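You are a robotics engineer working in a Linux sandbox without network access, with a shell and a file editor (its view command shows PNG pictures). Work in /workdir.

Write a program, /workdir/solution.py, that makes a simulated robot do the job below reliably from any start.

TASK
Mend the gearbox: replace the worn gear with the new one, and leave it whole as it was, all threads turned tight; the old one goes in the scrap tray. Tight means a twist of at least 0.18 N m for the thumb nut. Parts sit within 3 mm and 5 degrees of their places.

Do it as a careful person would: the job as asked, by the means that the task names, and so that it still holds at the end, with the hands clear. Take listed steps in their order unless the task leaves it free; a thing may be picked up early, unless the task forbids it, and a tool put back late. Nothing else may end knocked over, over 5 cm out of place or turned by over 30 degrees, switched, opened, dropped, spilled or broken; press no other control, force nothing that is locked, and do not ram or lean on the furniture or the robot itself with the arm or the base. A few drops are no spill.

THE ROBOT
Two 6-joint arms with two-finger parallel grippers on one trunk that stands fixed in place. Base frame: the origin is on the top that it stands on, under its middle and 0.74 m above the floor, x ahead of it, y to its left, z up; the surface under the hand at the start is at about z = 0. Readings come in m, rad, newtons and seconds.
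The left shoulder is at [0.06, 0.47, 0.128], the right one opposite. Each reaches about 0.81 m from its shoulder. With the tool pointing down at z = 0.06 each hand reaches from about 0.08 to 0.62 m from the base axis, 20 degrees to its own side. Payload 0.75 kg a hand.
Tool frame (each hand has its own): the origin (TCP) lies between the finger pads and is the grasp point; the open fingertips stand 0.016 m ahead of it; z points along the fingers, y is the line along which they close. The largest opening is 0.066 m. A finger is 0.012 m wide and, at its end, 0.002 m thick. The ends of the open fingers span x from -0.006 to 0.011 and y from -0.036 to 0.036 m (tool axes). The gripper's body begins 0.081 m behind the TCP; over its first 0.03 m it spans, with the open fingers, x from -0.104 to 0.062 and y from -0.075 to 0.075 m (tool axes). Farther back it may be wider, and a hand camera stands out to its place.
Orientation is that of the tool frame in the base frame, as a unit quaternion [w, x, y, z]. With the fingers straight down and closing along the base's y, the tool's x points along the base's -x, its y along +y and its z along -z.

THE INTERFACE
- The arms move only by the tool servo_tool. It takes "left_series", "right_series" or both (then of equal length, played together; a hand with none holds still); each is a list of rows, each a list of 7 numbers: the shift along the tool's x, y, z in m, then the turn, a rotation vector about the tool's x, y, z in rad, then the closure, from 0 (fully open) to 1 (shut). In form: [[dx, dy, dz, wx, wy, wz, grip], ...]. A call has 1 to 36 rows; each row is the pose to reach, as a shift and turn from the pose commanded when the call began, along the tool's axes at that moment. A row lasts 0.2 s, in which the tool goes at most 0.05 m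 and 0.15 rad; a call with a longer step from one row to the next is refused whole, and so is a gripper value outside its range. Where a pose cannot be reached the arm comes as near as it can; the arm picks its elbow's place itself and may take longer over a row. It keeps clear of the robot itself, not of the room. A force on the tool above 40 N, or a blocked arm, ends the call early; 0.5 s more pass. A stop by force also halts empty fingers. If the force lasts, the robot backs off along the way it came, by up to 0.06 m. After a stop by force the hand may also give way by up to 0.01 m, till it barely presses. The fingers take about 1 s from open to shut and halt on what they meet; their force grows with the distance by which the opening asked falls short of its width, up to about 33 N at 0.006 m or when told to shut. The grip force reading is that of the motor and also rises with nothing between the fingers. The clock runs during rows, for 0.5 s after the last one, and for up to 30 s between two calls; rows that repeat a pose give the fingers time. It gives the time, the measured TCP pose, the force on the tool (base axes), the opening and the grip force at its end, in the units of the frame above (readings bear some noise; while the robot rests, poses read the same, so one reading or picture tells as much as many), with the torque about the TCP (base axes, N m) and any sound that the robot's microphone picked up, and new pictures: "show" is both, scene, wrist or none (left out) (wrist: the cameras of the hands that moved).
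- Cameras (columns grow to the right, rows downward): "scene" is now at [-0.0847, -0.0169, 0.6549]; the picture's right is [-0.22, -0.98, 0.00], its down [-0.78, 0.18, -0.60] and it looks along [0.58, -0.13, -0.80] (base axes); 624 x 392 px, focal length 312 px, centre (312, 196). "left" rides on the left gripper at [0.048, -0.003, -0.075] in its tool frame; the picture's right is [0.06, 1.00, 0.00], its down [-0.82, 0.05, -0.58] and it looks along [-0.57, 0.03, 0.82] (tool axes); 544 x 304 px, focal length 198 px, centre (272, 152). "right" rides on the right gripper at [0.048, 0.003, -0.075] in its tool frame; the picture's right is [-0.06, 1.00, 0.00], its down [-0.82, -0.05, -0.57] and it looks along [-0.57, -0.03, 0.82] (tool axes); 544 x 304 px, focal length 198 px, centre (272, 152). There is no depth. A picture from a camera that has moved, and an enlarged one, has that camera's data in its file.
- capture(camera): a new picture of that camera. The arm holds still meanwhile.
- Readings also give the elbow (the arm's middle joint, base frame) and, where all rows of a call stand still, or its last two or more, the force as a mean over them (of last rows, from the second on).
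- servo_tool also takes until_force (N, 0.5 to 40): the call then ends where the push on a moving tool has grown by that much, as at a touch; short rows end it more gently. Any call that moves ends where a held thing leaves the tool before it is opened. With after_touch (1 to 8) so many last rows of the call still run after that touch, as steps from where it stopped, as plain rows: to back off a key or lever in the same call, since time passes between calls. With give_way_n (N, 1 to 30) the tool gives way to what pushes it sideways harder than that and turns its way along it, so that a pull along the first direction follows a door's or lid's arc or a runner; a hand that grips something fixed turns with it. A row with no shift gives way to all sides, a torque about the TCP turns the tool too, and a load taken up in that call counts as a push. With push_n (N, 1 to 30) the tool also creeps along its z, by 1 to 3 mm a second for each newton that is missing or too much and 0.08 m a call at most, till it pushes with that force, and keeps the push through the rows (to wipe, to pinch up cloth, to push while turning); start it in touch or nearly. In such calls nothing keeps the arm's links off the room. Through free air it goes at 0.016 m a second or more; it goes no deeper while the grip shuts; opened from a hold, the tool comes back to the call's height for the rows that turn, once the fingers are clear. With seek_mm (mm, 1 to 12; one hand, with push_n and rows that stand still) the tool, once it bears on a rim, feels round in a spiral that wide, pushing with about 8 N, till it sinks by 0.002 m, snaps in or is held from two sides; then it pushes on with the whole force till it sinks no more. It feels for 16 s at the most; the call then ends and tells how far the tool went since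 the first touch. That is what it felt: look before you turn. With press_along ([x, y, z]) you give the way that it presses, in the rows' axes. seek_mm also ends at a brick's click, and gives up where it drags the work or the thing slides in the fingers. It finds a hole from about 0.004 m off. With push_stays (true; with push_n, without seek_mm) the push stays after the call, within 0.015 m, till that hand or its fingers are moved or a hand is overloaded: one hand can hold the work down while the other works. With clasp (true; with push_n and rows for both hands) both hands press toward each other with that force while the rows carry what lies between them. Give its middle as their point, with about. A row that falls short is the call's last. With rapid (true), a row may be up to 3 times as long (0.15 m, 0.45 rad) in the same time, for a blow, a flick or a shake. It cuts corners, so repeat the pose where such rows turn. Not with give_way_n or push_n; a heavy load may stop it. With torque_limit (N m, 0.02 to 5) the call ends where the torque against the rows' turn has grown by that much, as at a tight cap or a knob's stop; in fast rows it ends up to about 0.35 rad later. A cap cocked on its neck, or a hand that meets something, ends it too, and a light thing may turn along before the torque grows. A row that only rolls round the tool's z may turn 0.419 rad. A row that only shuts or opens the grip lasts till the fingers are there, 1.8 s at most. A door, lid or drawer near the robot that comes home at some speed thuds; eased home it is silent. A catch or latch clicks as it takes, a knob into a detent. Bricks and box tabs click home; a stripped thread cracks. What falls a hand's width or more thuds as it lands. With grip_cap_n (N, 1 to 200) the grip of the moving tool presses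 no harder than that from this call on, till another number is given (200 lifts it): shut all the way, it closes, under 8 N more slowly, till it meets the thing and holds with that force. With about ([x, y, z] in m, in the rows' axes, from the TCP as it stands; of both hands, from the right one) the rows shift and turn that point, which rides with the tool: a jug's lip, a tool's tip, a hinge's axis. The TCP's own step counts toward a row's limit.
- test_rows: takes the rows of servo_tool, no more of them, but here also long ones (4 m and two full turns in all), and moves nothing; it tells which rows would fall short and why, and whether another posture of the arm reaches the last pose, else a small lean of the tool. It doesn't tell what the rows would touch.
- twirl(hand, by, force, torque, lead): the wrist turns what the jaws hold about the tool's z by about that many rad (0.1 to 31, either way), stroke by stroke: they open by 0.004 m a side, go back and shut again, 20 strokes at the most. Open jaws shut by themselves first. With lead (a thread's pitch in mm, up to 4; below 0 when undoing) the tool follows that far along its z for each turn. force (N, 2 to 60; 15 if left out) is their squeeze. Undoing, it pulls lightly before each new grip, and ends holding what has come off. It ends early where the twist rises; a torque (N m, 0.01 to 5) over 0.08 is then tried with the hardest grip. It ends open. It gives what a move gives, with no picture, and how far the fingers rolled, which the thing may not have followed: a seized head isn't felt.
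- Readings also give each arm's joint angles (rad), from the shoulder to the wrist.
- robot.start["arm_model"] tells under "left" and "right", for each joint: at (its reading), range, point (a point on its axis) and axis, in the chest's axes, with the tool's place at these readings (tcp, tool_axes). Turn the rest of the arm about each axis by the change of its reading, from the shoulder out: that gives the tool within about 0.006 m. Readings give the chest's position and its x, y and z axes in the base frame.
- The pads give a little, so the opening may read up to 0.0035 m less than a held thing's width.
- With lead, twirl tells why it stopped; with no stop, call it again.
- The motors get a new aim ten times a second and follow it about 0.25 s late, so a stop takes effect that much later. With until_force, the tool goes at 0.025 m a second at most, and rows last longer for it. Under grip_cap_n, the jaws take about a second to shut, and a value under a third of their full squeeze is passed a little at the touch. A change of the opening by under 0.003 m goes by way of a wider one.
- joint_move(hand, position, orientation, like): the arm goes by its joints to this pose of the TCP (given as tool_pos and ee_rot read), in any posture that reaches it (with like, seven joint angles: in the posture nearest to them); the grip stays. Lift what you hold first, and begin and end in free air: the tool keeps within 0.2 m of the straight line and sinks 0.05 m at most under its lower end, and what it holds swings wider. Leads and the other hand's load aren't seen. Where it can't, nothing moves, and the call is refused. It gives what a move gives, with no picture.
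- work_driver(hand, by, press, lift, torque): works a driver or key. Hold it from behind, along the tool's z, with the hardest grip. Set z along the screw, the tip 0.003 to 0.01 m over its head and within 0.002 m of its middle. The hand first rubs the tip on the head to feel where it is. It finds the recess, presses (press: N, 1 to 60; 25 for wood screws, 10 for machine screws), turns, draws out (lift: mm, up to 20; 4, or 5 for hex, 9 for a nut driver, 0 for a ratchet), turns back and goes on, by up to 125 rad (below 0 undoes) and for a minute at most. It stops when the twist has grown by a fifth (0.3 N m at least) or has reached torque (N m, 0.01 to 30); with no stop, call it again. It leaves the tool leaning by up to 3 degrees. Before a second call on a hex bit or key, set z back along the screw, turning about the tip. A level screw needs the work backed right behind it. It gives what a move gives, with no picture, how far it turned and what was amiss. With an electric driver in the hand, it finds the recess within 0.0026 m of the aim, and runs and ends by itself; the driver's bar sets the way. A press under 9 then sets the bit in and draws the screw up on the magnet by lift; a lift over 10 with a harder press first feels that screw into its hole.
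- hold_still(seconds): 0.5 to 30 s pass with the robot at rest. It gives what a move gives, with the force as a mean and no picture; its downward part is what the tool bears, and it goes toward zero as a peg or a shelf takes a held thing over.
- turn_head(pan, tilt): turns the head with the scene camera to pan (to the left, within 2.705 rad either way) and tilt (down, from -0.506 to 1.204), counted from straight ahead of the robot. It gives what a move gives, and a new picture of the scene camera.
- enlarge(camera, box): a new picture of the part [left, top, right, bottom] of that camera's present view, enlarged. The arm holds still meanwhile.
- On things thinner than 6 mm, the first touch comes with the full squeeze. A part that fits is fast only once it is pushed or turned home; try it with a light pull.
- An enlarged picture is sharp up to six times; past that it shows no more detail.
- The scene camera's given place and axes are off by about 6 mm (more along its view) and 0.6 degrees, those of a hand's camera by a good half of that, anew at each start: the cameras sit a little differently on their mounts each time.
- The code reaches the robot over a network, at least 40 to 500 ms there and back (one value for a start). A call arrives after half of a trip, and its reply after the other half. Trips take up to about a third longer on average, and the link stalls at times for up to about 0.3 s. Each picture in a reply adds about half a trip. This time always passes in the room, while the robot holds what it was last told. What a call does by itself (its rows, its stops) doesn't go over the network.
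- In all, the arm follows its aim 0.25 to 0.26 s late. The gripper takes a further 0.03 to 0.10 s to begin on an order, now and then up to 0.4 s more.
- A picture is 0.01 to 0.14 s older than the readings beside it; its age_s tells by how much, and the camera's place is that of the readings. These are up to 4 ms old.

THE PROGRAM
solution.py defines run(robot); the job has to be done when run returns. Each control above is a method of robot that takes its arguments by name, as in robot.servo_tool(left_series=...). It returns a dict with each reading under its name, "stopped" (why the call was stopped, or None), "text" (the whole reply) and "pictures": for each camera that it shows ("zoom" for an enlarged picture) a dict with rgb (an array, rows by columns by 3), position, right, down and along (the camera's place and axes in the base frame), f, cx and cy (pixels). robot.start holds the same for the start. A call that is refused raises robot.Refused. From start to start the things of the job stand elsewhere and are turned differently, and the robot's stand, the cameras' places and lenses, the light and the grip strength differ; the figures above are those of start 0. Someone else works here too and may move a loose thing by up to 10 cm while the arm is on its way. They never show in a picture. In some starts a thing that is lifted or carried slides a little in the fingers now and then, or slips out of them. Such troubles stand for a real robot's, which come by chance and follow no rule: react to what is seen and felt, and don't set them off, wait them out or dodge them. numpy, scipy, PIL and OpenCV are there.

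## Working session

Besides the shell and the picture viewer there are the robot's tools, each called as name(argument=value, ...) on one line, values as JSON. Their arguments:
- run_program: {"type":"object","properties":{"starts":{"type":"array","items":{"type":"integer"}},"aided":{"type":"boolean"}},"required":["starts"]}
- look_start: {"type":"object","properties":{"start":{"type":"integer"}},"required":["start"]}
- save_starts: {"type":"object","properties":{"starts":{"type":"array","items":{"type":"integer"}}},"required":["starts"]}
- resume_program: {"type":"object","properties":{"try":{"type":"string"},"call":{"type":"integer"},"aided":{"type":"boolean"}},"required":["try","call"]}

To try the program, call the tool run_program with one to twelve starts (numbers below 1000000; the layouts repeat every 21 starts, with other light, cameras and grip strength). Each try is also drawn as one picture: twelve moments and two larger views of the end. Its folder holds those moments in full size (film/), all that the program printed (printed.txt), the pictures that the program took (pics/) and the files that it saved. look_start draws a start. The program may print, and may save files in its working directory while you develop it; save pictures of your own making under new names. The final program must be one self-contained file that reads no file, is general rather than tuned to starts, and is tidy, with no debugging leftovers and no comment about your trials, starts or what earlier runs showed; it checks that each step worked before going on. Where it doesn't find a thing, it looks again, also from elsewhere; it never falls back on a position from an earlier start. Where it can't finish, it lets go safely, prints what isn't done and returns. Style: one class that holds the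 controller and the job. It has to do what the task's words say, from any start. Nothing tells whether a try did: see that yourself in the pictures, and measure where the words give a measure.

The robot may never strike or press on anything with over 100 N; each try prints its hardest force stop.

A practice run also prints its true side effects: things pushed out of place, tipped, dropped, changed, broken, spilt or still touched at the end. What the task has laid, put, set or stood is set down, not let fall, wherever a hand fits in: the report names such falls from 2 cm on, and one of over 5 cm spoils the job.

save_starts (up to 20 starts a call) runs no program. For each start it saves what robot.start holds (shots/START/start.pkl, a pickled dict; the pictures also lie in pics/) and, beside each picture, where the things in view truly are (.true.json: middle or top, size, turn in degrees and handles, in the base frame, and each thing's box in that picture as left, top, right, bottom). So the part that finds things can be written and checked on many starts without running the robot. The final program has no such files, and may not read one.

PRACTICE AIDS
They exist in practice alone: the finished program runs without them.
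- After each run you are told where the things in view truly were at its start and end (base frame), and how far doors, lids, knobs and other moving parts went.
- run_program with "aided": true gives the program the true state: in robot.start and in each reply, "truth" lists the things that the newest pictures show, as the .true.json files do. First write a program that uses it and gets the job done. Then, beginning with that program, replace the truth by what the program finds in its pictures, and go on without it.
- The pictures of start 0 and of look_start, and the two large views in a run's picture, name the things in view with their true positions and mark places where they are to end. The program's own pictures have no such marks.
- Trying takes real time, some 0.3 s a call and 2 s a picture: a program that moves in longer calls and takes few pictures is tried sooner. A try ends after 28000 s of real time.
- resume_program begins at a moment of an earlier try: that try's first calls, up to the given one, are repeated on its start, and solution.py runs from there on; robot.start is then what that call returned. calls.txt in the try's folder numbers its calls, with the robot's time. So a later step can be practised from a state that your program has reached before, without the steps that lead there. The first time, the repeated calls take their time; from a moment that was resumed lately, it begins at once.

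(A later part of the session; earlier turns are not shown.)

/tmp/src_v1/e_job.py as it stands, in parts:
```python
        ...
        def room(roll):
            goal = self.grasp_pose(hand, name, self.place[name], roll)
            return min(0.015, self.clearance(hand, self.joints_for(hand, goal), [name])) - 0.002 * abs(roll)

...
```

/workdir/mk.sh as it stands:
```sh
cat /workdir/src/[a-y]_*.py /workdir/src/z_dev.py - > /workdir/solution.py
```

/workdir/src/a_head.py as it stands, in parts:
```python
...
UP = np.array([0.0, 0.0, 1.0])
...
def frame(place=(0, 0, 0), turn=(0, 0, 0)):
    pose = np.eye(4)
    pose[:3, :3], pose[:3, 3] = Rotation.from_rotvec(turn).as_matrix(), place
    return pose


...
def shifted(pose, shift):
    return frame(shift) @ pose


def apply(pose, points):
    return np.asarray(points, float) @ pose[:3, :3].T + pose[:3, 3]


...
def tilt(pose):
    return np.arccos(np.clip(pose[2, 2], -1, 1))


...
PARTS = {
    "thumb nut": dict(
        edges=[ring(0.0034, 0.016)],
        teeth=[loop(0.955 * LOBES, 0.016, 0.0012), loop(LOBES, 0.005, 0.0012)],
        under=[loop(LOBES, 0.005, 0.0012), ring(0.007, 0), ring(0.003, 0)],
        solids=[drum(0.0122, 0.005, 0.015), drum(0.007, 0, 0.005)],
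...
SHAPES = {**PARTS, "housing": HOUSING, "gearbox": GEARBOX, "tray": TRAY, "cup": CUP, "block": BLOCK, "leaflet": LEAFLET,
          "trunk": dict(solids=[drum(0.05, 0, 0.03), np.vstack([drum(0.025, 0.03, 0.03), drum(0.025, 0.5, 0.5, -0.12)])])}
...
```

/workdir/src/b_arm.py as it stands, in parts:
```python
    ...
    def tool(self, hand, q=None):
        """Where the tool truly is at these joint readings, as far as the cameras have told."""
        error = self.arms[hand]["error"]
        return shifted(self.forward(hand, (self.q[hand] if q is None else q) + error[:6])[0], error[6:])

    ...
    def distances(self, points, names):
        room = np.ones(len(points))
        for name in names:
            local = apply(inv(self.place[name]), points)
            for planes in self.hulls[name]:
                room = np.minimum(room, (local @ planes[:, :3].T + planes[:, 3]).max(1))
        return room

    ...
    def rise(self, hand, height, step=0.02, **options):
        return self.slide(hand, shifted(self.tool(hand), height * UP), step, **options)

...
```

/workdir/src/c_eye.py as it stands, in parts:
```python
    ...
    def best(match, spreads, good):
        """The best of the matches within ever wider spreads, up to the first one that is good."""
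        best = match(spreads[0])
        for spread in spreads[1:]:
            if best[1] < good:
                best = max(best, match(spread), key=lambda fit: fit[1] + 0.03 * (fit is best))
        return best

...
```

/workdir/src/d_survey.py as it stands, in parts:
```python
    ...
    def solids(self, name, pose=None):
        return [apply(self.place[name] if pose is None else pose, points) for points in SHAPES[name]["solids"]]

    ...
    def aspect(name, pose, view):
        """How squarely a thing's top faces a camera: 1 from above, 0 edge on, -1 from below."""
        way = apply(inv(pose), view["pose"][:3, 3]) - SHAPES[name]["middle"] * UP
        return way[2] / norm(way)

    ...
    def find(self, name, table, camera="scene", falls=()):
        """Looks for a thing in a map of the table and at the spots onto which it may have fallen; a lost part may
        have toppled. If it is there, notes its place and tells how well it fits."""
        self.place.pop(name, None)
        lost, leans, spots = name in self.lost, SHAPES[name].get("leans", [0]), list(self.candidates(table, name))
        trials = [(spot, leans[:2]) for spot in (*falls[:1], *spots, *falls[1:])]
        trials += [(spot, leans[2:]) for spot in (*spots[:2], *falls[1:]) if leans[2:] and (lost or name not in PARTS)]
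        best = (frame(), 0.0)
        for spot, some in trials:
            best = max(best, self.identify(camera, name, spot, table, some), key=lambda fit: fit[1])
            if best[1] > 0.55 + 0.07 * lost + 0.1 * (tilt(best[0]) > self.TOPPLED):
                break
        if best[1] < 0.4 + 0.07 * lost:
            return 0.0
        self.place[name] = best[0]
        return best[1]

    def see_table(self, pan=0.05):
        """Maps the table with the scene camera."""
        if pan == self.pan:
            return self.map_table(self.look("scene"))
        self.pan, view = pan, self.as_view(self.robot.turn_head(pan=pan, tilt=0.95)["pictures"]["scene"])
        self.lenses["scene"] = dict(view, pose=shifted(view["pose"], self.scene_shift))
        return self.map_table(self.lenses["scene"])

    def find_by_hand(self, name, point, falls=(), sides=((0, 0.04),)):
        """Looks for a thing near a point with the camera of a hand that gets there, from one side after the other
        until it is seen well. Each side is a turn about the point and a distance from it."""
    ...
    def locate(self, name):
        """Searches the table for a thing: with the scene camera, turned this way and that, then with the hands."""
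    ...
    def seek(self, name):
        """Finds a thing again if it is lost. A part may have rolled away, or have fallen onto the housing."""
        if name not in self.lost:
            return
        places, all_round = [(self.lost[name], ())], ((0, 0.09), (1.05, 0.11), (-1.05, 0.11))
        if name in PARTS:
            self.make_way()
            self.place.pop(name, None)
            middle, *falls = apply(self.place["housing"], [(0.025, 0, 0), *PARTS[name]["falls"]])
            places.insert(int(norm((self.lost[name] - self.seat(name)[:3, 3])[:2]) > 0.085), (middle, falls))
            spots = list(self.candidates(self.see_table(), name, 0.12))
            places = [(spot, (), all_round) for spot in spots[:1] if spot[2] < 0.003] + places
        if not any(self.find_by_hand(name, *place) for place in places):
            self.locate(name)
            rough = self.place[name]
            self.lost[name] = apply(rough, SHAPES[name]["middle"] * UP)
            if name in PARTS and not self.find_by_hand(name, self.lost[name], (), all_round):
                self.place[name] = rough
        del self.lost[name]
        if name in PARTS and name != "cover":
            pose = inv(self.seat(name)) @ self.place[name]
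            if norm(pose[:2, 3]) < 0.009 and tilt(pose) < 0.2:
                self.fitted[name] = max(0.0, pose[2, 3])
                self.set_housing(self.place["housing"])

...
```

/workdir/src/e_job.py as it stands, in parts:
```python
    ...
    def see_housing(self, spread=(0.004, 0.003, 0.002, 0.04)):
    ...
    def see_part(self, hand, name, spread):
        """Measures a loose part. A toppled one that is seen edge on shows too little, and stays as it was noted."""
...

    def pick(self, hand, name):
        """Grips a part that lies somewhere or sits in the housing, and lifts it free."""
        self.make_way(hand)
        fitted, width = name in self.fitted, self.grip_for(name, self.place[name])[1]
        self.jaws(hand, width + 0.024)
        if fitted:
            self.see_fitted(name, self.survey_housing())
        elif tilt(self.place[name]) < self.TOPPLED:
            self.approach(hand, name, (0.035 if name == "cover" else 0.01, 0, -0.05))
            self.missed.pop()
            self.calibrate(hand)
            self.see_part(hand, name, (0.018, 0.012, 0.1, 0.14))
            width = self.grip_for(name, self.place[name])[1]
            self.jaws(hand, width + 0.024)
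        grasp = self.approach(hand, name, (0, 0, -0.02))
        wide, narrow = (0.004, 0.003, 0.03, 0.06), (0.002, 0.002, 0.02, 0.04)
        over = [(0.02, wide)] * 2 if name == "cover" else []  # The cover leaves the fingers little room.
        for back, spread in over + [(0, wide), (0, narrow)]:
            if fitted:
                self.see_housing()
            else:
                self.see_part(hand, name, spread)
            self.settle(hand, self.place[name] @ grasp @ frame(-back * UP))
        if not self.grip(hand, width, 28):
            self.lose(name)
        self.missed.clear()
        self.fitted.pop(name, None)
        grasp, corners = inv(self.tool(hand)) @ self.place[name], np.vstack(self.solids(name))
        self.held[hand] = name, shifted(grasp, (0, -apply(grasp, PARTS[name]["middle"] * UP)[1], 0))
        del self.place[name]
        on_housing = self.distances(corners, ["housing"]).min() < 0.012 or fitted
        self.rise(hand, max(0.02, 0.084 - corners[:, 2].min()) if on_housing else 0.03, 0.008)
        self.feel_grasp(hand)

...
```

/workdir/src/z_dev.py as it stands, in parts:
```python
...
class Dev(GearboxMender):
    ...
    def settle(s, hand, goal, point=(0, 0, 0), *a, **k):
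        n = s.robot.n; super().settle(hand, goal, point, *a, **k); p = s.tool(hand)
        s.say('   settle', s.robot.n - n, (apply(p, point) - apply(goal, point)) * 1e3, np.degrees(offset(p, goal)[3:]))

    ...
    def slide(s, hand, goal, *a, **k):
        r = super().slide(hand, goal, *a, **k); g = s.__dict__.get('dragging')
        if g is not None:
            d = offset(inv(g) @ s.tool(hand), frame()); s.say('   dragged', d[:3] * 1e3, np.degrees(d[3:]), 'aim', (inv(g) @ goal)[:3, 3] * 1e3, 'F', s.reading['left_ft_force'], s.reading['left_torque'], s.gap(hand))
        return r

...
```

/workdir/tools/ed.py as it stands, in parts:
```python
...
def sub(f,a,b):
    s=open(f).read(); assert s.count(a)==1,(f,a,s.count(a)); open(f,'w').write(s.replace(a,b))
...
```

```bash
cd /workdir && sed -n 371,700p src/e_job.py
```

```text
    # ---------------------------------------------------------------- the thread

    def roll(self, to, step=0.41, sink=0.0, **options):
        """Rolls the left wrist to a joint reading; a higher one undoes the thread."""
        arm = self.arms["left"]
        turn = (to - self.q["left"][5]) * np.sign(arm["axes"][5] @ arm["tool"][:3, 2])
        shares = np.linspace(0, 1, int(abs(turn) / step) + 2)[1:]
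        rows = [[0, 0, sink * share, 0, 0, turn * share, arm["closure"]] for share in shares.tolist()]
        self.note(self.robot.servo_tool(left_series=rows, **options))

    def grip_nut(self, roll, force):
        """Rolls the open hand back, centres it on the stud and grips the nut."""
        self.jaws("left", 0.042)
        self.roll(roll)
        self.set_housing(self.place["housing"])
        turn = yaw(inv(self.place["thumb nut"]) @ self.tool("left"))
        self.settle("left", self.place["thumb nut"] @ frame(PARTS["thumb nut"]["hold"], turn * UP) @ FLIP)
        if not self.grip("left", PARTS["thumb nut"]["width"], force):
            raise RuntimeError("the fingers missed the thumb nut")

    def recentre(self):
        """Looks again at the gearbox and at the nut's height, from above the nut."""
        self.jaws("left", 0.048)
        self.roll(0)
        self.see_fitted("thumb nut", self.see_housing((0.005, 0.003, 0.002, 0.15)))

    def straddle_nut(self):
        self.jaws("left", 0.048)
        self.see_fitted("thumb nut", self.survey_housing())
        self.travel("left", self.place["housing"] @ frame((0, 0, 0.1)) @ FLIP)
        self.see_housing()
        hold = frame(PARTS["thumb nut"]["hold"], -self.turned["thumb nut"] * UP)
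        self.settle("left", self.place["thumb nut"] @ hold @ FLIP)
        self.see_housing()

    def unscrew(self):
        """Turns the nut until it has left its thread and lies loose on the stud, unless it has fallen off."""
        self.seek("thumb nut")
        if "thumb nut" not in self.fitted:
            return
        self.bring_into_reach()
        self.straddle_nut()
        for stroke in range(8):
            self.grip_nut(-2.9 if stroke else 0, 15 if stroke else 25)
            self.roll(2.9, 0.41 if stroke else 0.2)
            self.fitted["thumb nut"] = min(0.006, self.fitted["thumb nut"] + 0.00085)
            if stroke in (0, 3, 7):
                self.recentre()
        self.rise("left", 0.02)
        if self.fitted["thumb nut"] < 0.0045:
            raise RuntimeError("the thumb nut has not come loose")

    def twist(self):
        return self.reading["left_torque"][2] - np.median(self.idle_twist or [0.05])

    def tighten(self):
        """Turns the nut on in small steps. Tells whether it became tight."""
        self.grip_nut(1.5, 200)
        twists = [0.0]
        while len(twists) < 30 and (len(twists) < 8 or np.mean(twists[-3:]) > 0.06):
            self.roll(self.q["left"][5] - 0.05)
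            twists.append(self.twist())
            if min(twists[-2:]) > self.TWIST - 0.02 and np.mean(twists[-2:]) > self.TWIST:
                return True
        return False

    def screw_on(self):
        """Runs the nut down the stud and turns it tight."""
        if "thumb nut" not in self.fitted:
            self.put_in("thumb nut")
        self.straddle_nut()
        for stroke in range(14):
            self.grip_nut(2.9, 10)
            if self.fitted["thumb nut"] > 0.005:
                self.trim("left", self.tool("left")[:3, 3], -0.004 * UP, lifter=1, touch=True)
            self.roll(-2.9, 0.3, 0.001, torque_limit=0.1)
            resisted = self.reading["stopped"] or self.twist() > 0.08
            if not resisted:
                self.idle_twist.append(self.reading["left_torque"][2])
                self.fitted["thumb nut"] = max(0.0, self.fitted["thumb nut"] - 0.0009)
            if resisted or stroke % 3 == 2:
                self.recentre()
            if resisted and self.fitted["thumb nut"] < 0.003 and self.tighten():
                self.recentre()
                self.rise("left", 0.03)
                return
        raise RuntimeError("the thumb nut does not become tight")

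    # ---------------------------------------------------------------- putting parts in

    def height(self):
        """How far the held part is above its seat."""
        return apply(inv(self.seat(self.held["left"][0])), self.carried("left")[:3, 3])[2]

    def over_seat(self, height):
        """The tool's pose that has the held part at this height above its seat."""
        name, grasp = self.held["left"]
        pose = self.seat(name, height)
        turn = yaw(inv(self.place["housing"]) @ pose @ inv(grasp))
        if name != "double gear" or abs(turn) > 0.6:
            pose = pose @ spin(wrap(turn, PARTS[name]["pitch"]) - turn)
        return pose @ inv(grasp)

    def bore(self):
        """The mouth of the held part's bore, in the tool frame."""
        name, grasp = self.held["left"]
        return apply(grasp, (0, 0, 0.043 if name == "cover" else 0))

    def check_grasp(self):
        """Makes sure that the left hand holds its part straight and by its top."""
        name = self.held["left"][0]
        if (not self.see_grasp("left") or tilt(FLIP @ self.held["left"][1]) > 0.3
                or self.arms["left"]["width"] != PARTS[name]["width"]):
            raise RuntimeError(f"the {name} has to be gripped anew")

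    def align(self, height, aside=(0, 0, 0)):
        """Centres the held part over its shaft, or over a point a little aside of it."""
        for _ in range(3):
            self.settle("left", shifted(self.over_seat(height), aside), self.bore(), 0.0028)
            self.check_grasp()
            if self.held["left"][0] != "cover":
                self.see_housing()
            miss = apply(self.over_seat(height), self.bore()) + aside - apply(self.tool("left"), self.bore())
            if norm(miss[:2]) < 0.001:
                return

    def lower(self, height):
        """Lowers the held part along its shaft towards a height, and gives the height that it reaches.

        A short way is left to the shoulder, whose turn moves the tool almost straight down."""
        way = (height - self.height()) * UP
        if norm(way) < 0.02:
            self.trim("left", apply(self.tool("left"), self.bore()), way, lifter=1, touch=True)
        else:
            self.slide("left", shifted(self.tool("left"), way), 0.006, touch=True)
        self.feel_grasp("left")
        return self.height()

    def enter(self, name):
        """Gets the held part's bore onto its shaft. Where it lands on the tip, it is lifted and tried a little aside.

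        A small part is aimed slightly short of the shaft, as the soft arm slides it outward when it touches."""
        entry, (short, step) = PARTS[name]["entry"], (0, 0.0026) if name == "cover" else (0.0013, 0.0013)
        axes = self.facing("left", self.seat(name)[:3, 3])[:3, :2]
        for way in ((0, 0), (0, 0), (1, 0), (0, -1), (0, 1), (-1, 0), (2, 0), (0, -2), (0, 2)):
            self.align(entry + 0.006, axes @ (np.multiply(way, step) + (short, 0)))
            if any(self.lower(entry - 0.008) < entry - 0.0035 for _ in range(2)):
                return
            self.rise("left", entry + 0.008 - self.height(), 0.008)
        raise RuntimeError(f"the {name} does not go onto its shaft")

    def mesh(self, name):
        """Presses the held gear down. Where its teeth land on those of its neighbours, it is lifted and turned."""
        self.toothed = None
        for turn in np.diff((0, 1, -1, 0.5, -0.5, 2, -2, 1.5, -1.5, 0.25, -0.75)) * PARTS[name]["pitch"]:
            if self.lower(-0.005) < 0.006:
                return
            self.rise("left", 0.007, 0.004)
            self.trim("left", apply(self.tool("left"), self.bore()), np.zeros(3), turn)
        raise RuntimeError(f"the {name} does not mesh")

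    def step_aside(self):
        """Goes to where the camera sees the housing past a held cover."""
        self.travel("left", self.place["housing"] @ frame((0.03, -0.09, 0.137)) @ FLIP)

    def rehearse_cover(self):
        """Measures the housing with the empty hand, coming the way that the cover will, so with the same play in the joints."""
        self.survey_housing()
        self.step_aside()
        self.travel("left", self.place["housing"] @ frame((0, 0, 0.13)) @ FLIP)
        self.settle("left", self.place["housing"] @ frame((0, 0, 0.097)) @ FLIP, leeway=0.004)
        self.see_housing((0.008, 0.005, 0.002, 0.06))

    def fit(self, name):
        """Slides the held part onto its shaft, down to its seat; the nut, as far as its thread."""
        self.check_grasp()
        if name == "cover":
            known = self.place["housing"]
            self.step_aside()
            self.see_housing((0.012, 0.006, 0.04, 0.06))
            if norm((self.place["housing"] - known)[:2, 3]) > 0.016:
                self.lose("housing")
            self.set_housing(known)
        self.travel("left", self.over_seat(0.085 - PARTS[name]["seat"][2]))
        self.check_grasp()
        if name == "cover":
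            self.align(0.04)
        else:
            self.see_housing((0.008, 0.005, 0.002, 0.06))
        self.enter(name)
        if "gear" in name:
            self.mesh(name)
        else:
            self.lower(0.002 if name == "thumb nut" else -0.005)
        height = self.height()
        self.release("left")
        self.fitted[name] = 0.006 if name == "thumb nut" else height * (height > 0.006)
        self.set_housing(self.place["housing"])

    def sits(self, name):
        """Looks whether a part is down in its seat; the nut, on the start of its thread."""
        if name not in self.fitted:
            return False
        pose = self.see_fitted(name, self.survey_housing())
        return pose[2, 3] < (0.0085 if name == "thumb nut" else 0.003) and (name != "cover" or abs(yaw(pose)) < 0.06)

    # ---------------------------------------------------------------- the job

    def bring_into_reach(self):
        if not self.in_reach(self.place["housing"]):
            self.move_housing(self.working_place())
        if not self.in_reach(self.place["housing"]):
            raise RuntimeError("the gearbox is out of reach")

    def fetch(self, hand, name, least):
        """Picks a part up. Where the hand has less than this room there, the other one first stands the part elsewhere."""
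        room, rather = (self.hand_room(side, name, self.place[name][:3, 3]) for side in (hand, self.other(hand)))
        if name not in self.fitted and room < min(least, rather):
            self.pick(self.other(hand), name)
            self.park(self.other(hand))
            self.seek(name)
        self.pick(hand, name)

    def take_out(self, name):
        self.seek(name)
        self.fetch("left", name, -0.5)
        self.park("left")
        self.turned["new gear"] = self.turned["worn gear"]

    def put_in(self, name):
        self.seek(name)
        if self.sits(name):
            return
        if name == "cover" and self.place[name][2, 3] < 0.006:
            self.rehearse_cover()
        self.fetch("left", name, -0.5)
        self.fit(name)
        if not self.sits(name):
            raise RuntimeError(f"the {name} does not sit in its place")

    def put_back(self):
        """Slides the gearbox back if it was moved by much."""
        for _ in range(4):
            goal = inv(self.pulled) @ self.place["housing"]
            if norm(offset(goal, self.place["housing"]) * (1, 1, 0, 0, 0, 0.1)) < 0.02:
                return
            self.move_housing(goal)
        raise RuntimeError("the gearbox does not slide back")

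    def scrap(self, name):
        """Lays a gear into the tray, with the hand that has more room there."""
        self.seek(name)
        self.seek("tray")
        if not self.in_tray(name):
            self.look_again("cup", "tray", name)
            hand = max(self.HANDS, key=lambda hand: self.tray_pose(hand)[0] + 0.004 * (hand == "left"))
            self.fetch(hand, name, 0.003 if hand == "right" else -0.5)
            self.lay_in_tray(hand, name)
            self.see_part(hand, name, (0.018, 0.008, 0.1, 0.14))
            if not self.in_tray(name):
                self.lose(name)
        self.make_way()

    def recover(self):
        """Lifts the hands clear and sets down what they still hold."""
        for hand in self.HANDS:
            if hand in self.held and not self.holds(hand):
                self.lost[self.held[hand][0]] = self.carried(hand)[:3, 3]
                del self.held[hand]
            if hand not in self.held and self.arms[hand]["closure"] == 1:
                self.jaws(hand, max(self.gap(hand), 0.02) + 0.016)
            lowest = np.vstack([apply(self.tool(hand), 0.016 * UP), *self.load(hand)])[:, 2].min()
            if lowest < 0.08:
                raised = self.lifted(hand, self.q[hand], self.tool(hand)[2, 3] + 0.084 - lowest)
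                self.slide(hand, self.tool(hand, raised), 0.01)
            if hand in self.held:
                self.feel_grasp(hand)
                self.park(hand)

    def attempt(self, step, *arguments):
        """Runs a step, and after any trouble starts it afresh with empty hands."""
        self.patience = self.TRIES
        while True:
            try:
                if self.patience < self.TRIES:
                    self.recover()
                if self.bumped:
                    self.bumped = False
                    self.look_again("leaflet", "cup")
                if "housing" in self.lost:
                    self.find_housing()
                return step(*arguments)
            except self.troubles as trouble:
                self.patience -= 1
                if self.patience <= 0:
                    raise
                print(f"Trying again, as {trouble}.")

    def give_up(self):
        """Sets down what the hands hold and takes them away."""
        for step in (self.recover, self.recover, self.make_way):
            try:
                step()
            except self.troubles as trouble:
                print(f"Could not clear the hands, as {trouble}.")

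    def run(self):
        steps = [("finding the things", self.survey), ("undoing the thumb nut", self.unscrew)]
        steps += [(f"taking out the {name}", self.take_out, name)
                  for name in ("thumb nut", "cover", "double gear", "worn gear")]
        steps += [(f"putting in the {name}", self.put_in, name)
                  for name in ("new gear", "double gear", "cover", "thumb nut")]
        steps += [("tightening the thumb nut", self.screw_on), ("putting the gearbox back", self.put_back),
                  ("scrapping the worn gear", self.scrap, "worn gear")]
        for done, (_, *step) in enumerate(steps):
            try:
                self.attempt(*step)
            except self.troubles as trouble:
                self.give_up()
                print(f"Stopped, as {trouble}. Not done: {', '.join(step[0] for step in steps[done:])}.")
                return
        print("The gearbox is mended and tight, and the worn gear lies in the scrap tray.")
```

```bash
cd /workdir && cat src/z_dev.py | head -210; cat tools/ed.py; cat tools/full.txt tools/r49.txt; ls runs/033_start2 runs/033_start2/film; ls shots | tr '\n' ' '
```

```text
# ======================================================================== development only
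import pickle, time, os
np.set_printoptions(precision=2, suppress=True, linewidth=200)


TN = {'thumb nut': 'thumb nut', 'cover': 'gear cover', 'double gear': 'blue double gear', 'worn gear': 'worn gear', 'new gear': 'gear', 'tray': 'scrap tray', 'housing': 'drive housing'}
LOG = open('log.txt', 'w', buffering=1)
def log(*a): print(*a, file=LOG)


class Spy:
    def __init__(s, robot):
        s.r, s.start, s.n, s.truth, s.Refused = robot, robot.start, 0, {}, robot.Refused
        s.see(robot.start)

    def see(s, r):
        for t in r.get('truth') or []:
            if 'centre' in t: s.truth[t['name']] = t

    def __getattr__(s, k):
        def f(**a):
            if s.__dict__.get('open_last') and k == 'servo_tool':
                for rows in (a.get('left_series'), a.get('right_series')):
                    for row in (rows or [])[-s.open_last:]: row[6] = 0.0
                s.open_last = 0
            r = getattr(s.r, k)(**a); s.n += 1; s.see(r)
            if r.get('stopped'): log(f'   #{s.n} STOP', r['stopped'][:150])
            snd = [l for l in r.get('text', '').split('\n') if 'sound' in l or 'heard' in l]
            if snd: log(f'   #{s.n}', snd)
            return r
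        return f


class Dev(GearboxMender):
    def __init__(s, robot, state=None):
        s.fits = []; s.tag = ''
        if state: s.robot = Spy(robot); s.restore(state)
        else: super().__init__(Spy(robot))

    def say(s, *a): log(f'#{s.robot.n} t{s.reading["time_s"]:.0f}', *a)

    def match(s, view, edges, hulls, guess, spread, hidden=()):
        pose, share = super().match(view, edges, hulls, guess, spread, hidden)
        if s.__dict__.get('quiet'): return pose, share
        c = edges[:, :3].mean(0); d = inv(guess) @ pose
        s.say('   fit', s.tag, (apply(d, c) - c) * 1e3, np.degrees(offset(d, np.eye(4))[3:]), round(float(share), 2))
        s.fits.append(dict(n=s.robot.n, tag=s.tag, view={k: (v.astype(np.uint8) if k == 'rgb' else v) for k, v in view.items() if k != 'tone'}, edges=edges, hulls=hulls, guess=guess, spread=spread, hidden=hidden, pose=pose, share=share, fitted=dict(s.fitted)))
        s.tag = ''
        return pose, share

    def match_shape(s, view, name, *a, **k):
        s.tag = name + (' held' if any(h[0] == name for h in s.held.values()) else ''); return super().match_shape(view, name, *a, **k)

    def match_housing(s, *a, **k):
        s.tag = 'housing'; return super().match_housing(*a, **k)

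    def settle(s, hand, goal, point=(0, 0, 0), *a, **k):
        n = s.robot.n; super().settle(hand, goal, point, *a, **k); p = s.tool(hand)
        s.say('   settle', s.robot.n - n, (apply(p, point) - apply(goal, point)) * 1e3, np.degrees(offset(p, goal)[3:]))

    def roll(s, to, *a, **k):
        super().roll(to, *a, **k); r = s.reading
        if s.arms['left']['closure'] > .9: s.say('   roll', round(to, 2), round(s.q['left'][5], 3), 'gap', s.gap('left'), 'F', r['left_ft_force'], 'T', r['left_torque'], 'at', apply(inv(s.place['housing']), s.tool('left')[:3, 3]) * 1e3)

    def see_grasp(s, hand):
        r = super().see_grasp(hand); g = s.held[hand][1]
        s.say('   grasp', s.held[hand][0], g[:3, 3] * 1e3, 'axis', np.degrees(g[:2, 2]), 'gap', s.gap(hand), r); return r

    def best_grasp(s, hand, name):
        g = super().best_grasp(hand, name); t = s.place[name] @ g
        s.say('   best_grasp', hand, name, 'part tilt', round(np.degrees(tilt(s.place[name]))), 'rel', round(np.degrees(tilt(g @ FLIP))), 'tool tilt', round(np.degrees(tilt(t @ FLIP))), 'roll', round(np.degrees(yaw(inv(s.facing(hand, t[:3, 3])) @ t)))); return g

    def seek(s, name):
        lost = name in s.lost
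        super().seek(name)
        if lost: s.say('SOUGHT', name, s.place[name][:3, 3] * 1e3, 'tilt', round(np.degrees(tilt(s.place[name]))), 'fitted', s.fitted.get(name)); s.tell(TN.get(name))

    def travel(s, hand, goal):
        todo = s.__dict__.get('inject', {})
        key = (s.__dict__.get('step'), s.held[hand][0] if hand in s.held else None)
        if key in todo:
            n, share, turn = todo[key]
            if n: todo[key] = (n - 1, share, turn)
            else:
                del todo[key]
                room, corners = s.route(hand, s.q[hand], s.joints_for(hand, goal))
                path = [q for a, b in zip(corners, corners[1:]) for q in s.swing(hand, a, b)]
                P = np.array([s.tool(hand, q)[:3, 3] for q in [s.q[hand]] + path]); L = np.cumsum(norm(np.diff(P, axis=0), axis=1))
                k = int(np.searchsorted(L, share * L[-1] if share > 0 else -share)) + 1
                if norm(turn):
                    s.play(hand, path[:k]); s.slide(hand, shifted(s.tool(hand) @ frame(turn=turn), 0.02 * UP))
                else:
                    s.robot.open_last = 3; s.play(hand, path[:min(k + 1, 28)])
                s.say('INJECT drop', key, s.carried(hand)[:3, 3] * 1e3)
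                s.jaws(hand, 0.066); s.note(s.robot.hold_still(seconds=1))
                raise RuntimeError('injected drop')
        super().travel(hand, goal)

    def drag(s, goal):
        s.dragging = goal; super().drag(goal); s.dragging = None

    def slide(s, hand, goal, *a, **k):
        r = super().slide(hand, goal, *a, **k); g = s.__dict__.get('dragging')
        if g is not None:
            d = offset(inv(g) @ s.tool(hand), frame()); s.say('   dragged', d[:3] * 1e3, np.degrees(d[3:]), 'aim', (inv(g) @ goal)[:3, 3] * 1e3, 'F', s.reading['left_ft_force'], s.reading['left_torque'], s.gap(hand))
        return r

    def working_place(s):
        g = super().working_place(); d = inv(s.place['housing']) @ g
        s.say('   working_place', d[:2, 3] * 1e3, np.degrees(yaw(d)), {k: (inv(g) @ s.place[k])[:2, 3] * 1e3 for k in ('block', 'cup') if k in s.place}); return g

    def report(s, name):
        d = inv(s.seat(name)) @ s.tool('left') @ s.held['left'][1]; r = s.reading
        s.say('   at', name, d[:3, 3] * 1e3, np.degrees(offset(d, np.eye(4))[3:]), 'F', r['left_ft_force'], 'T', r['left_torque'])

    def tell(s, *names):
        for n in names:
            t = s.robot.truth.get(n)
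            if t: log('      truth', n, t['centre'], t['yaw'], t['tilt'])

    def dump(s, name='fits'):
        pickle.dump(s.fits, open('fits.pkl', 'wb'))

    def keep(s, name):
        pickle.dump({k: v for k, v in s.__dict__.items() if k not in ('robot', 'fits', 'troubles')}, open(f'state_{name}.pkl', 'wb'))

    def restore(s, f):
        s.__dict__.update(pickle.load(open(f, 'rb'))); s.note(s.robot.start)

    def route(s, hand, a, b):
        r = super().route(hand, a, b); s.say('   route', hand, round(r[0] * 1e3), 'top', round(max(s.tool(hand, q)[2, 3] for q in r[1]) * 1e3), 'to', s.tool(hand, b)[:3, 3] * 1e3); return r

    def identify(s, camera, name, spot, table, leans):
        s.quiet = True; r = super().identify(camera, name, spot, table, leans); s.quiet = False
        s.say('   identify', camera, name, spot * 1e3, r[0][:3, 3] * 1e3, round(np.degrees(yaw(r[0]))), 'tilt', round(np.degrees(tilt(r[0]))), round(float(r[1]), 2)); return r

    def tray_pose(s, hand, *a):
        r = super().tray_pose(hand, *a); s.say('   tray_pose', hand, round(r[0] * 1e3), r[1] is not None and round(np.degrees(tilt(r[1] @ FLIP)))); return r

    def play(s, hand, path, touch=False, **o):
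        path = list(path); q0 = s.q[hand].copy(); l0 = s.arms[hand]['lag'].copy(); p0 = s.tool(hand)[:3, 3]
        r = super().play(hand, path, touch, **o)
        if s.__dict__.get('joints'):
            s.say('      want', ((path[-1] - q0) * 1e3).round(1), 'got', ((s.q[hand] - q0) * 1e3).round(1), 'lag', (s.arms[hand]['lag'] * 1e3).round(1), 'miss', (apply(inv(s.facing(hand, p0)), s.tool(hand)[:3, 3]) - apply(inv(s.facing(hand, p0)), s.tool(hand, path[-1])[:3, 3])) * 1e3)
        return r

    def lower(s, h):
        n = s.held['left'][0]; d = inv(s.seat(n)) @ s.tool('left') @ s.held['left'][1]; s.say('   before', n, apply(d, (0, 0, .043 if n == 'cover' else 0)) * 1e3)
        r = super().lower(h); s.report(s.held['left'][0]); return r

    def see_fitted(s, name, view):
        d = super().see_fitted(name, view); s.say('   seen', name, d[:3, 3] * 1e3, np.degrees(offset(d, np.eye(4))[3:])); return d

    def holds(s, hand):
        return s.arms[hand]['closure'] == 1 and super().holds(hand)

    def mosaic(s, camera, k, cols, rows):
        size = np.array(s.lenses[camera]['tone'].shape[::-1]); out = []
        for i in cols:
            for j in rows:
                box = (np.array([[i, j], [i + 1, j + 1]]) * size / k).round().astype(int)
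                p = s.robot.enlarge(camera=camera, box=box.ravel().tolist())['pictures']['zoom']
                out.append((cv2.imencode('.jpg', p['rgb'], [cv2.IMWRITE_JPEG_QUALITY, 96])[1], p['f'], p['cx'], p['cy']))
        return out

    def find(s, name, table, camera='scene', falls=()):
        if s.__dict__.get('record') and name in s.lost:
            st = {k: v for k, v in s.__dict__.items() if k not in ('robot', 'fits', 'troubles', 'reading', 'lenses')}
            tiles = s.mosaic(camera, 3, range(3), range(3)) if camera != 'scene' else []
            view = {k: table[k] for k in ('f', 'centre', 'pose', 'fingers')}; view['rgb'] = table['rgb'].astype(np.uint8)
            pickle.dump(dict(name=name, camera=camera, near=None, view=view, tiles=tiles, state=st, truth=dict(s.robot.truth), reading={k: v for k, v in s.reading.items() if k != 'pictures'}), open(f'case_{s.robot.n:04d}.pkl', 'wb'))
        r = super().find(name, table, camera, falls)
        if name in s.lost:
            s.say('   FIND', camera, name, r); s.tell(TN.get(name))
            t = s.robot.truth.get(TN.get(name))
            if t and t['centre'][2] < -0.1: s.patience = 0; raise RuntimeError('on the floor')
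        return r

    def redo(s, name, dist):
        s.seek(name); s.fetch('left', name, -0.5)
        if dist and s.see_grasp('left') and tilt(FLIP @ s.held['left'][1]) < .3 and s.arms['left']['width'] == PARTS[name]['width']:
            s.travel('left', s.over_seat(0.085 - PARTS[name]['seat'][2])); s.inject = {('redo', name): (0, -dist.pop(), (0, 0, 0))}
        s.park('left')
        if dist or name in s.lost or tilt(s.place[name]) > .3: raise RuntimeError('again')

    def recover(s):
        s.say('RECOVER'); s.step = 'recover'
        try: super().recover()
        except Exception as e:
            s.say('TROUBLE in recover', repr(e)); raise

    def attempt(s, step, *a):
        def logged(*a):
            s.say('STEP', step.__name__, *a); s.step = step.__name__
            try: return step(*a)
            except Exception as e:
                s.say('TROUBLE', repr(e)); raise
            finally:
                s.tell('drive housing', 'thumb nut', 'gear cover', 'blue double gear', 'worn gear', 'gear', 'paper cup')
        r = super().attempt(logged, *a); s.keep(step.__name__ + ''.join(map(str, a[:1])).replace(' ', '')); return r
import re
H,B,C,S,J,Z=('/workdir/src/'+f for f in ('a_head.py','b_arm.py','c_eye.py','d_survey.py','e_job.py','z_dev.py'))
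def sub(f,a,b):
    s=open(f).read(); assert s.count(a)==1,(f,a,s.count(a)); open(f,'w').write(s.replace(a,b))
def method(f,name,text):
    """replaces a method (with its decorator kept) by text"""
    s=open(f).read(); m=list(re.finditer(r'^    def '+name+r'\(.*?(?=^    def |^    @|^    # ---|\Z)',s,re.S|re.M)); assert len(m)==1,(name,len(m))
    tail=s[m[0].end():]; open(f,'w').write(s[:m[0].start()]+(text.strip('\n')+'\n\n' if text.strip() else '')+tail)


def run(robot):
    s = Dev(robot)
    try: s.run()
    finally: s.dump()


def run(robot):
    s = Dev(robot, '/workdir/runs/037_start49/state_put_incover.pkl')
    s.troubles = (RuntimeError, np.linalg.LinAlgError, robot.Refused)
    for a in s.arms.values(): a['lag'] = np.zeros(6)
    s.pan = None; s.TRIES = 4
    try:
        s.jaws('left', 0.066)
        s.lost['thumb nut'] = np.array([0.25, 0.11, 0.1]); s.place.pop('thumb nut')
        s.set_housing(shifted(s.place['housing'], (-0.006, 0.014, 0)))
        s.attempt(s.put_in, 'thumb nut')
    finally: s.dump()
runs/033_start2:
calls.txt
film.png
fits.pkl
log.txt
printed.txt
solution.py
state_survey.pkl
state_take_outcover.pkl
state_take_outdoublegear.pkl
state_take_outthumbnut.pkl
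state_take_outworngear.pkl
state_unscrew.pkl
0 1 10 100 109 11 12 13 14 15 151 17 18 19 2 226 28 3 5 6 67 8 83 9 ls: cannot access 'runs/033_start2/film': No such file or directory
```

```bash
cd /workdir && cat runs/033_start2/printed.txt | cut -c1-300 | tail -40; ls shots/2 shots/2/pics; cat shots/2/pics/*scene*.true.json | cut -c1-2500; grep -n "STEP\|TROUBLE\|STOP\|working_place" runs/033_start2/log.txt | cut -c1-200 | head -60
```

```text
Trying again, as the housing is not where it was.
Trying again, as the left arm was stopped on its way.
Trying again, as the left arm was stopped on its way.
Trying again, as the left arm was stopped on its way.
Trying again, as the left arm was stopped on its way.
Trying again, as the left arm was stopped on its way.
Trying again, as the left arm was stopped on its way.
Trying again, as the left arm was stopped on its way.
Trying again, as the left arm was stopped on its way.
Stopped, as the left arm was stopped on its way. Not done: putting in the new gear, putting in the double gear, putting in the cover, putting in the thumb nut, tightening the thumb nut, putting the gearbox back, scrapping the worn gear.
shots/2:
pics
start.pkl

shots/2/pics:
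000_left.json
000_left.png
000_left.true.json
000_right.json
000_right.png
000_right.true.json
000_scene.json
000_scene.png
000_scene.true.json
{"time_s": 0.0, "things": [{"name": "gear", "centre": [0.242, 0.105, 0.021], "size": [0.047, 0.047, 0.026], "yaw": -134.0, "tilt": 23, "foot_top_z": [-0.004, 0.046], "box": [273, 272, 291, 291]}, {"name": "gear cover", "centre": [0.389, -0.021, 0.035], "size": [0.128, 0.058, 0.046], "yaw": 135.0, "tilt": 0, "foot_top_z": [0.012, 0.058], "box": [316, 211, 353, 233]}, {"name": "thumb nut", "centre": [0.389, -0.021, 0.066], "size": [0.026, 0.026, 0.016], "yaw": 135.0, "tilt": 0, "foot_top_z": [0.058, 0.074], "box": [326, 221, 336, 228]}, {"name": "scrap tray", "top": [0.507, -0.256, 0.004], "size": [0.104, 0.084], "yaw": 106.0}, {"name": "leaflet", "centre": [0.261, -0.163, 0.166], "size": [0.42, 0.193, 0.265], "yaw": 88.0, "tilt": 9, "foot_top_z": [0.0, 0.332], "box": [294, 224, 552, 320]}, {"name": "paper cup", "centre": [0.408, -0.193, 0.037], "size": [0.09, 0.088, 0.112], "yaw": -176.0, "tilt": 83, "foot_top_z": [-0.014, 0.087], "box": [368, 212, 414, 242]}, {"name": "drive housing", "centre": [0.419, -0.05, 0.036], "size": [0.227, 0.072, 0.071], "yaw": 135.0, "tilt": 0, "foot_top_z": [0.0, 0.071], "box": [330, 202, 373, 235]}, {"name": "scrap tray", "centre": [0.507, -0.256, 0.014], "size": [0.11, 0.09, 0.028], "yaw": 106.0, "tilt": 0, "foot_top_z": [0.0, 0.028], "box": [382, 195, 426, 221]}]}
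1:#0 t0 STEP survey
22:#26 t114 TROUBLE RuntimeError('the housing is not where it was')
33:#32 t140 STEP survey
57:#53 t235 STEP unscrew
105:#143 t384 STEP take_out thumb nut
124:#165 t412 STEP take_out cover
145:#185 t440 STEP take_out double gear
172:#203 t471 STEP take_out worn gear
193:#222 t507 STEP put_in new gear
196:   #225 STOP stopped in row 13 (left hand): the force on the tool passed its limit at 50 N (the readings are from after the stop); the commanded pose is now the me
197:#225 t520 TROUBLE RuntimeError('the left arm was stopped on its way')
206:#225 t520 STEP put_in new gear
209:   #227 STOP stopped in row 7 (left hand): the force on the tool passed its limit at 56 N (the readings are from after the stop); the commanded pose is now the mea
210:#227 t524 TROUBLE RuntimeError('the left arm was stopped on its way')
219:#227 t524 STEP put_in new gear
222:   #229 STOP stopped in row 9 (left hand): the force on the tool passed its limit at 55 N (the readings are from after the stop); the commanded pose is now the mea
223:#229 t528 TROUBLE RuntimeError('the left arm was stopped on its way')
232:#229 t528 STEP put_in new gear
235:   #231 STOP stopped in row 9 (left hand): the force on the tool passed its limit at 60 N (the readings are from after the stop); the commanded pose is now the mea
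236:#231 t532 TROUBLE RuntimeError('the left arm was stopped on its way')
245:#231 t532 STEP put_in new gear
248:   #233 STOP stopped in row 9 (left hand): the force on the tool passed its limit at 54 N (the readings are from after the stop); the commanded pose is now the mea
249:#233 t537 TROUBLE RuntimeError('the left arm was stopped on its way')
258:#233 t537 STEP put_in new gear
261:   #235 STOP stopped in row 9 (left hand): the force on the tool passed its limit at 61 N (the readings are from after the stop); the commanded pose is now the mea
262:#235 t541 TROUBLE RuntimeError('the left arm was stopped on its way')
271:#235 t541 STEP put_in new gear
274:   #237 STOP stopped in row 9 (left hand): the force on the tool passed its limit at 51 N (the readings are from after the stop); the commanded pose is now the mea
275:#237 t544 TROUBLE RuntimeError('the left arm was stopped on its way')
284:#237 t544 STEP put_in new gear
287:   #239 STOP stopped in row 9 (left hand): the force on the tool passed its limit at 55 N (the readings are from after the stop); the commanded pose is now the mea
288:#239 t549 TROUBLE RuntimeError('the left arm was stopped on its way')
297:#239 t549 STEP put_in new gear
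300:   #241 STOP stopped in row 9 (left hand): the force on the tool passed its limit at 54 N (the readings are from after the stop); the commanded pose is now the mea
301:#241 t553 TROUBLE RuntimeError('the left arm was stopped on its way')
```

View /workdir/runs/033_start2/film.png

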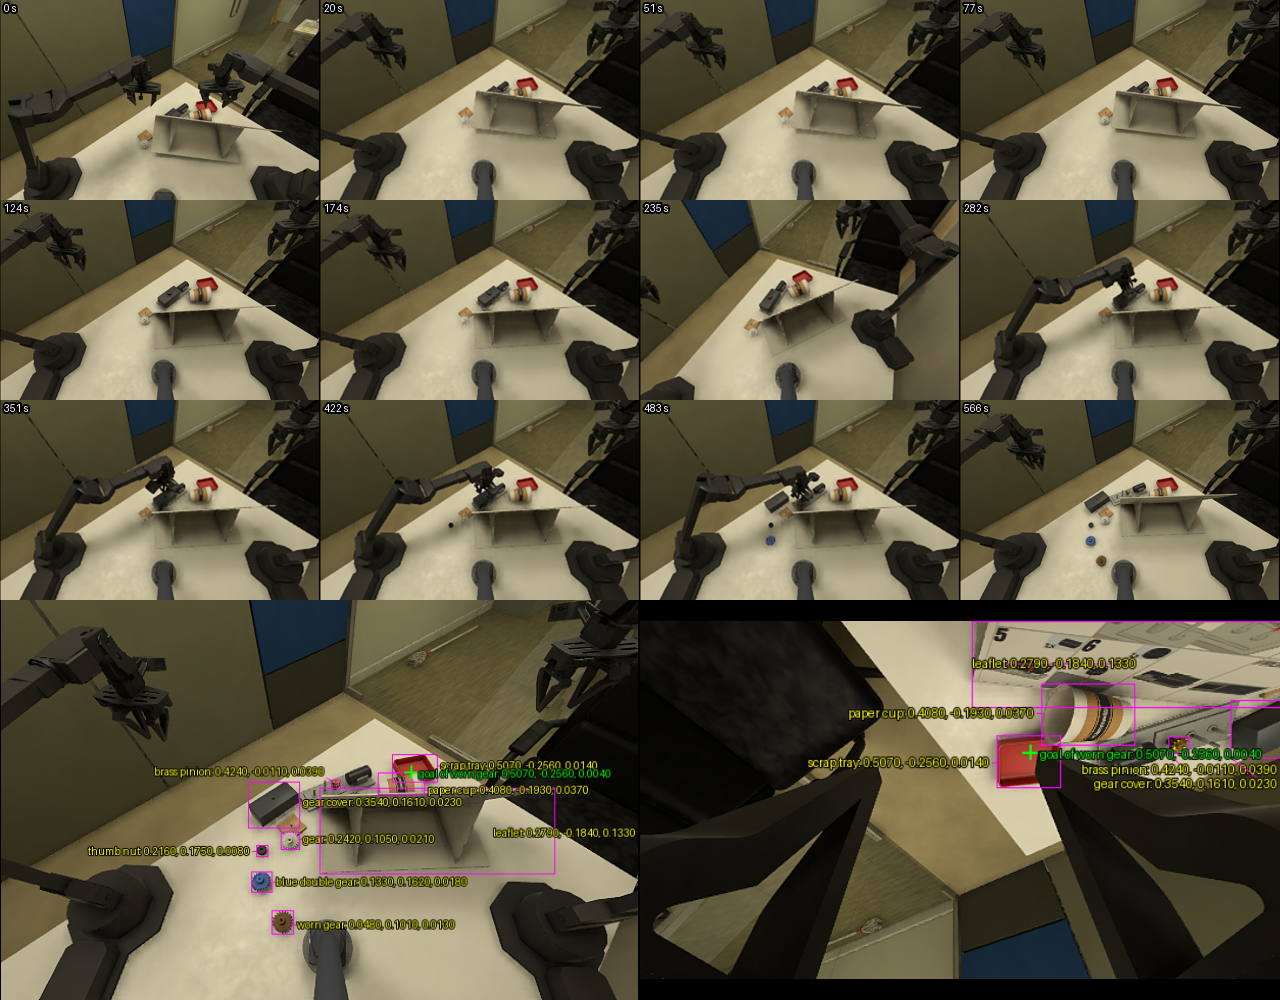

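```bash
cd /workdir && cp -r src /tmp/src_v7 && cat > /tmp/e1.py <<'EOF'
exec(open('/workdir/tools/ed.py').read())
sub(S,'''        self.place[name] = best[0]
        return best[1]
''','''        self.place[name] = best[0]
        if name in PARTS and tilt(best[0]) > self.TOPPLED and abs(self.aspect(name, best[0], table)) < 0.6:
            self.ground(name, table["pose"][:3, 3])
        return best[1]

    def ground(self, name, eye):
        """Shifts a part whose distance is unsure along the line of sight, to where it rests on something."""
        corners, heights = np.vstack(self.solids(name)), np.arange(-0.025, 0.025, 0.001)
        way = (eye - corners.mean(0)) / (eye - corners.mean(0))[2]
        free = np.array([min(points[:, 2].min(), self.distances(points, self.place.keys() - {name, "tray"}).min()) > 0
                         for points in corners + heights[:, None, None] * way])
        self.place[name] = shifted(self.place[name], min(heights[1:][free[1:] > free[:-1]], key=abs, default=0) * way)
''')
sub(S,'''        if not any(self.find_by_hand(name, *place) for place in places):
            self.locate(name)
            rough = self.place[name]
            self.lost[name] = apply(rough, SHAPES[name]["middle"] * UP)
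            if name in PARTS and not self.find_by_hand(name, self.lost[name], (), all_round):
                self.place[name] = rough
''','''        share = next(filter(None, (self.find_by_hand(name, *place) for place in places)), 0.0)
        if not share:
            self.locate(name)
        if name in PARTS and share < 0.55:
            rough, corners = self.place[name], np.vstack(self.solids(name))
            self.lost[name] = np.r_[corners.mean(0)[:2], max(0, corners[:, 2].min())]
            if self.find_by_hand(name, self.lost[name], [self.lost[name]] * 2, all_round) <= share:
                self.place[name] = rough
''')
sub(J,'''        over = [(0.02, wide)] * 2 if name == "cover" else []  # The cover leaves the fingers little room.
        for back, spread in over + [(0, wide), (0, narrow)]:
            if fitted:
                self.see_housing()
            else:
                self.see_part(hand, name, spread)
            self.settle(hand, self.place[name] @ grasp @ frame(-back * UP))
''','''        over = [(0.02, wide)] * 2 if name == "cover" else []  # The cover leaves the fingers little room.
        short = 0.012 * (tilt(self.place[name]) > self.TOPPLED)
        for back, spread in over + [(short, wide), (short, narrow)]:
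            if fitted:
                self.see_housing()
            else:
                self.see_part(hand, name, spread)
            self.settle(hand, self.place[name] @ grasp @ frame(-back * UP))
        if short:
            self.feel_down(hand, name, grasp)
''')
sub(J,'''    def pick(self, hand, name):''','''    def feel_down(self, hand, name, grasp):
        """Goes the last bit to the grip on a toppled part. If the fingertips meet its support, the part lies that much higher."""
        if not self.slide(hand, self.place[name] @ grasp, 0.004, until_force=15):
            self.place[name] = shifted(self.place[name], (self.tool(hand) - self.place[name] @ grasp)[2, 3] * UP)
            self.rise(hand, 0.002)

    def pick(self, hand, name):''')
EOF
python3 /tmp/e1.py && cat runs/041_start49/log.txt | grep -n "SOUGHT\|STOP\|TROUBLE\|best_grasp\|FIND\|truth thumb" | cut -c1-220 | head -50; ls runs/041_start49 runs/037_start49; cat /tmp/k5.py
```

```text
10:#12 t468    FIND left thumb nut 0.0
11:      truth thumb nut [0.373, -0.013, 0.071] 172.0 90
30:#32 t510    FIND left thumb nut 0.5363302752293577
31:      truth thumb nut [0.373, -0.013, 0.071] 172.0 90
32:#32 t510 SOUGHT thumb nut [368.8  -19.1   63.49] tilt 89 fitted None
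33:      truth thumb nut [0.373, -0.013, 0.071] 172.0 90
34:#33 t652    best_grasp left thumb nut part tilt 89 rel 86 tool tilt 9 roll -43
38:#41 t662 TROUBLE RuntimeError('the thumb nut is not where it was')
40:      truth thumb nut [0.367, -0.01, 0.071] 169.0 90
68:#67 t678    FIND left thumb nut 0.5730275229357797
69:      truth thumb nut [0.366, -0.009, 0.071] 169.0 90
70:#67 t678 SOUGHT thumb nut [370.3  -19.58  52.9 ] tilt 90 fitted None
71:      truth thumb nut [0.366, -0.009, 0.071] 169.0 90
72:#68 t823    best_grasp left thumb nut part tilt 90 rel 92 tool tilt 2 roll 135
75:   #83 STOP stopped in row 2 (left hand): the force on the tool passed its limit at 46 N (the readings are from after the stop); the commanded pose is now the mea
76:#83 t844 TROUBLE RuntimeError('the left hand has met something')
78:      truth thumb nut [0.367, -0.011, 0.071] 169.0 90
85:#85 t846    best_grasp left thumb nut part tilt 90 rel 92 tool tilt 2 roll -45
87:   #95 STOP stopped in row 3 (left hand): the force on the tool passed its limit at 43 N (the readings are from after the stop); the commanded pose is now the mea
88:#95 t864 TROUBLE RuntimeError('the left hand has met something')
90:      truth thumb nut [0.379, -0.018, 0.071] -18.0 90
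97:#97 t867    best_grasp left thumb nut part tilt 90 rel 92 tool tilt 2 roll 135
100:   #112 STOP stopped in row 3 (left hand): the force on the tool passed its limit at 42 N (the readings are from after the stop); the commanded pose is now the mea
101:#112 t890 TROUBLE RuntimeError('the left hand has met something')
103:      truth thumb nut [0.38, -0.018, 0.071] -18.0 90
runs/037_start49:
calls.txt
film
film.png
fits.pkl
log.txt
pics
printed.txt
solution.py
state_put_back.pkl
state_put_incover.pkl
state_put_indoublegear.pkl
state_put_innewgear.pkl
state_put_inthumbnut.pkl
state_scrapworngear.pkl
state_screw_on.pkl
state_survey.pkl
state_take_outcover.pkl
state_take_outdoublegear.pkl
state_take_outthumbnut.pkl
state_take_outworngear.pkl
state_unscrew.pkl

runs/041_start49:
calls.txt
film
film.png
fits.pkl
log.txt
pics
printed.txt
solution.py
import os; os.environ['OMP_NUM_THREADS']=os.environ['OPENBLAS_NUM_THREADS']='1'
exec(open('/workdir/tools/cs.py').read().replace("/workdir/tools/off.py",os.environ.get('OFF','/workdir/tools/off.py')))
cv2.setNumThreads(1)
from multiprocessing import Pool
def one(key):
    run,st,n=key.split(':'); f=f'/workdir/runs/{run}_start{st}/case_{int(n):04d}.pkl'
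    s=Off(f); t0=time.time(); s.place.pop(s.name,None); table=s.map_table(s.view); got=[]
    old=s.identify
    def idf(*a):
        r=old(*a); got.append(r); return r
    s.identify=idf
    falls=()
    if s.case['camera']!='scene' and norm((s.lost[s.name]-s.seat(s.name)[:3,3])[:2])<.085 and os.environ.get('FALLS'): falls=list(apply(s.place['housing'],PARTS[s.name]['falls']))
    ok=s.find(s.name,table,'x',falls)
    if not got: return f'{key} {s.name} none',None
    p,sc=max(got,key=lambda r:r[1]); c=apply(p,np.ptp(np.vstack(PARTS[s.name]['solids'])[:,2])/2*UP)
    v=s.look(0,drum(.04,-.02,.03)+s.tc); sh=PARTS[s.name]
    im=overlay(v,np.vstack(sh['edges']+sh['teeth']+sh['under']),p,s.hulls[s.name],.7) if abs(s.aspect(s.name,p,v))>.3 or s.name=='cover' else overlay(v,s.silhouette(v,s.name,p),p,None,.7)
    return f"{key} {s.name} {s.case['camera']} true tilt {s.true['tilt']} z {s.tc[2]:.3f} -> {ok} {sc:.2f} tilt {np.degrees(tilt(p)):.0f} asp {s.aspect(s.name,p,s.view):.2f} err {((c-s.tc)*1e3).round(0)} {time.time()-t0:.0f}s  all {[round(float(g[1]),2) for g in got]}",label(im,key+f' {sc:.2f}')
if __name__=='__main__':
    ims=[]
    with Pool(2) as P:
        for t,im in P.imap(one,sys.argv[1:]):
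            print(t,flush=True)
            if im is not None: ims.append(im)
    sheet(ims,4)
```

```bash
cd /workdir && sed -n 312,330p runs/041_start49/calls.txt | cut -c1-160; wc -l runs/041_start49/calls.txt; sh mk.sh < tools/r49.txt; python3 -c "import ast;ast.parse(open('solution.py').read())"
```

```text
312 451.6 s servo_tool
313 451.7 s enlarge
314 453.2 s servo_tool
315 454.2 s servo_tool
316 459.1 s servo_tool
317 460.4 s servo_tool
318 462.2 s servo_tool
319 463.3 s turn_head
320 464.4 s servo_tool
321 468.4 s servo_tool
322 468.5 s capture
323 468.8 s enlarge
324 471.9 s enlarge
325 475.4 s enlarge
326 478.6 s enlarge
327 483.8 s enlarge
328 495.4 s enlarge
329 508.1 s servo_tool
330 510.5 s servo_tool
428 runs/041_start49/calls.txt
```

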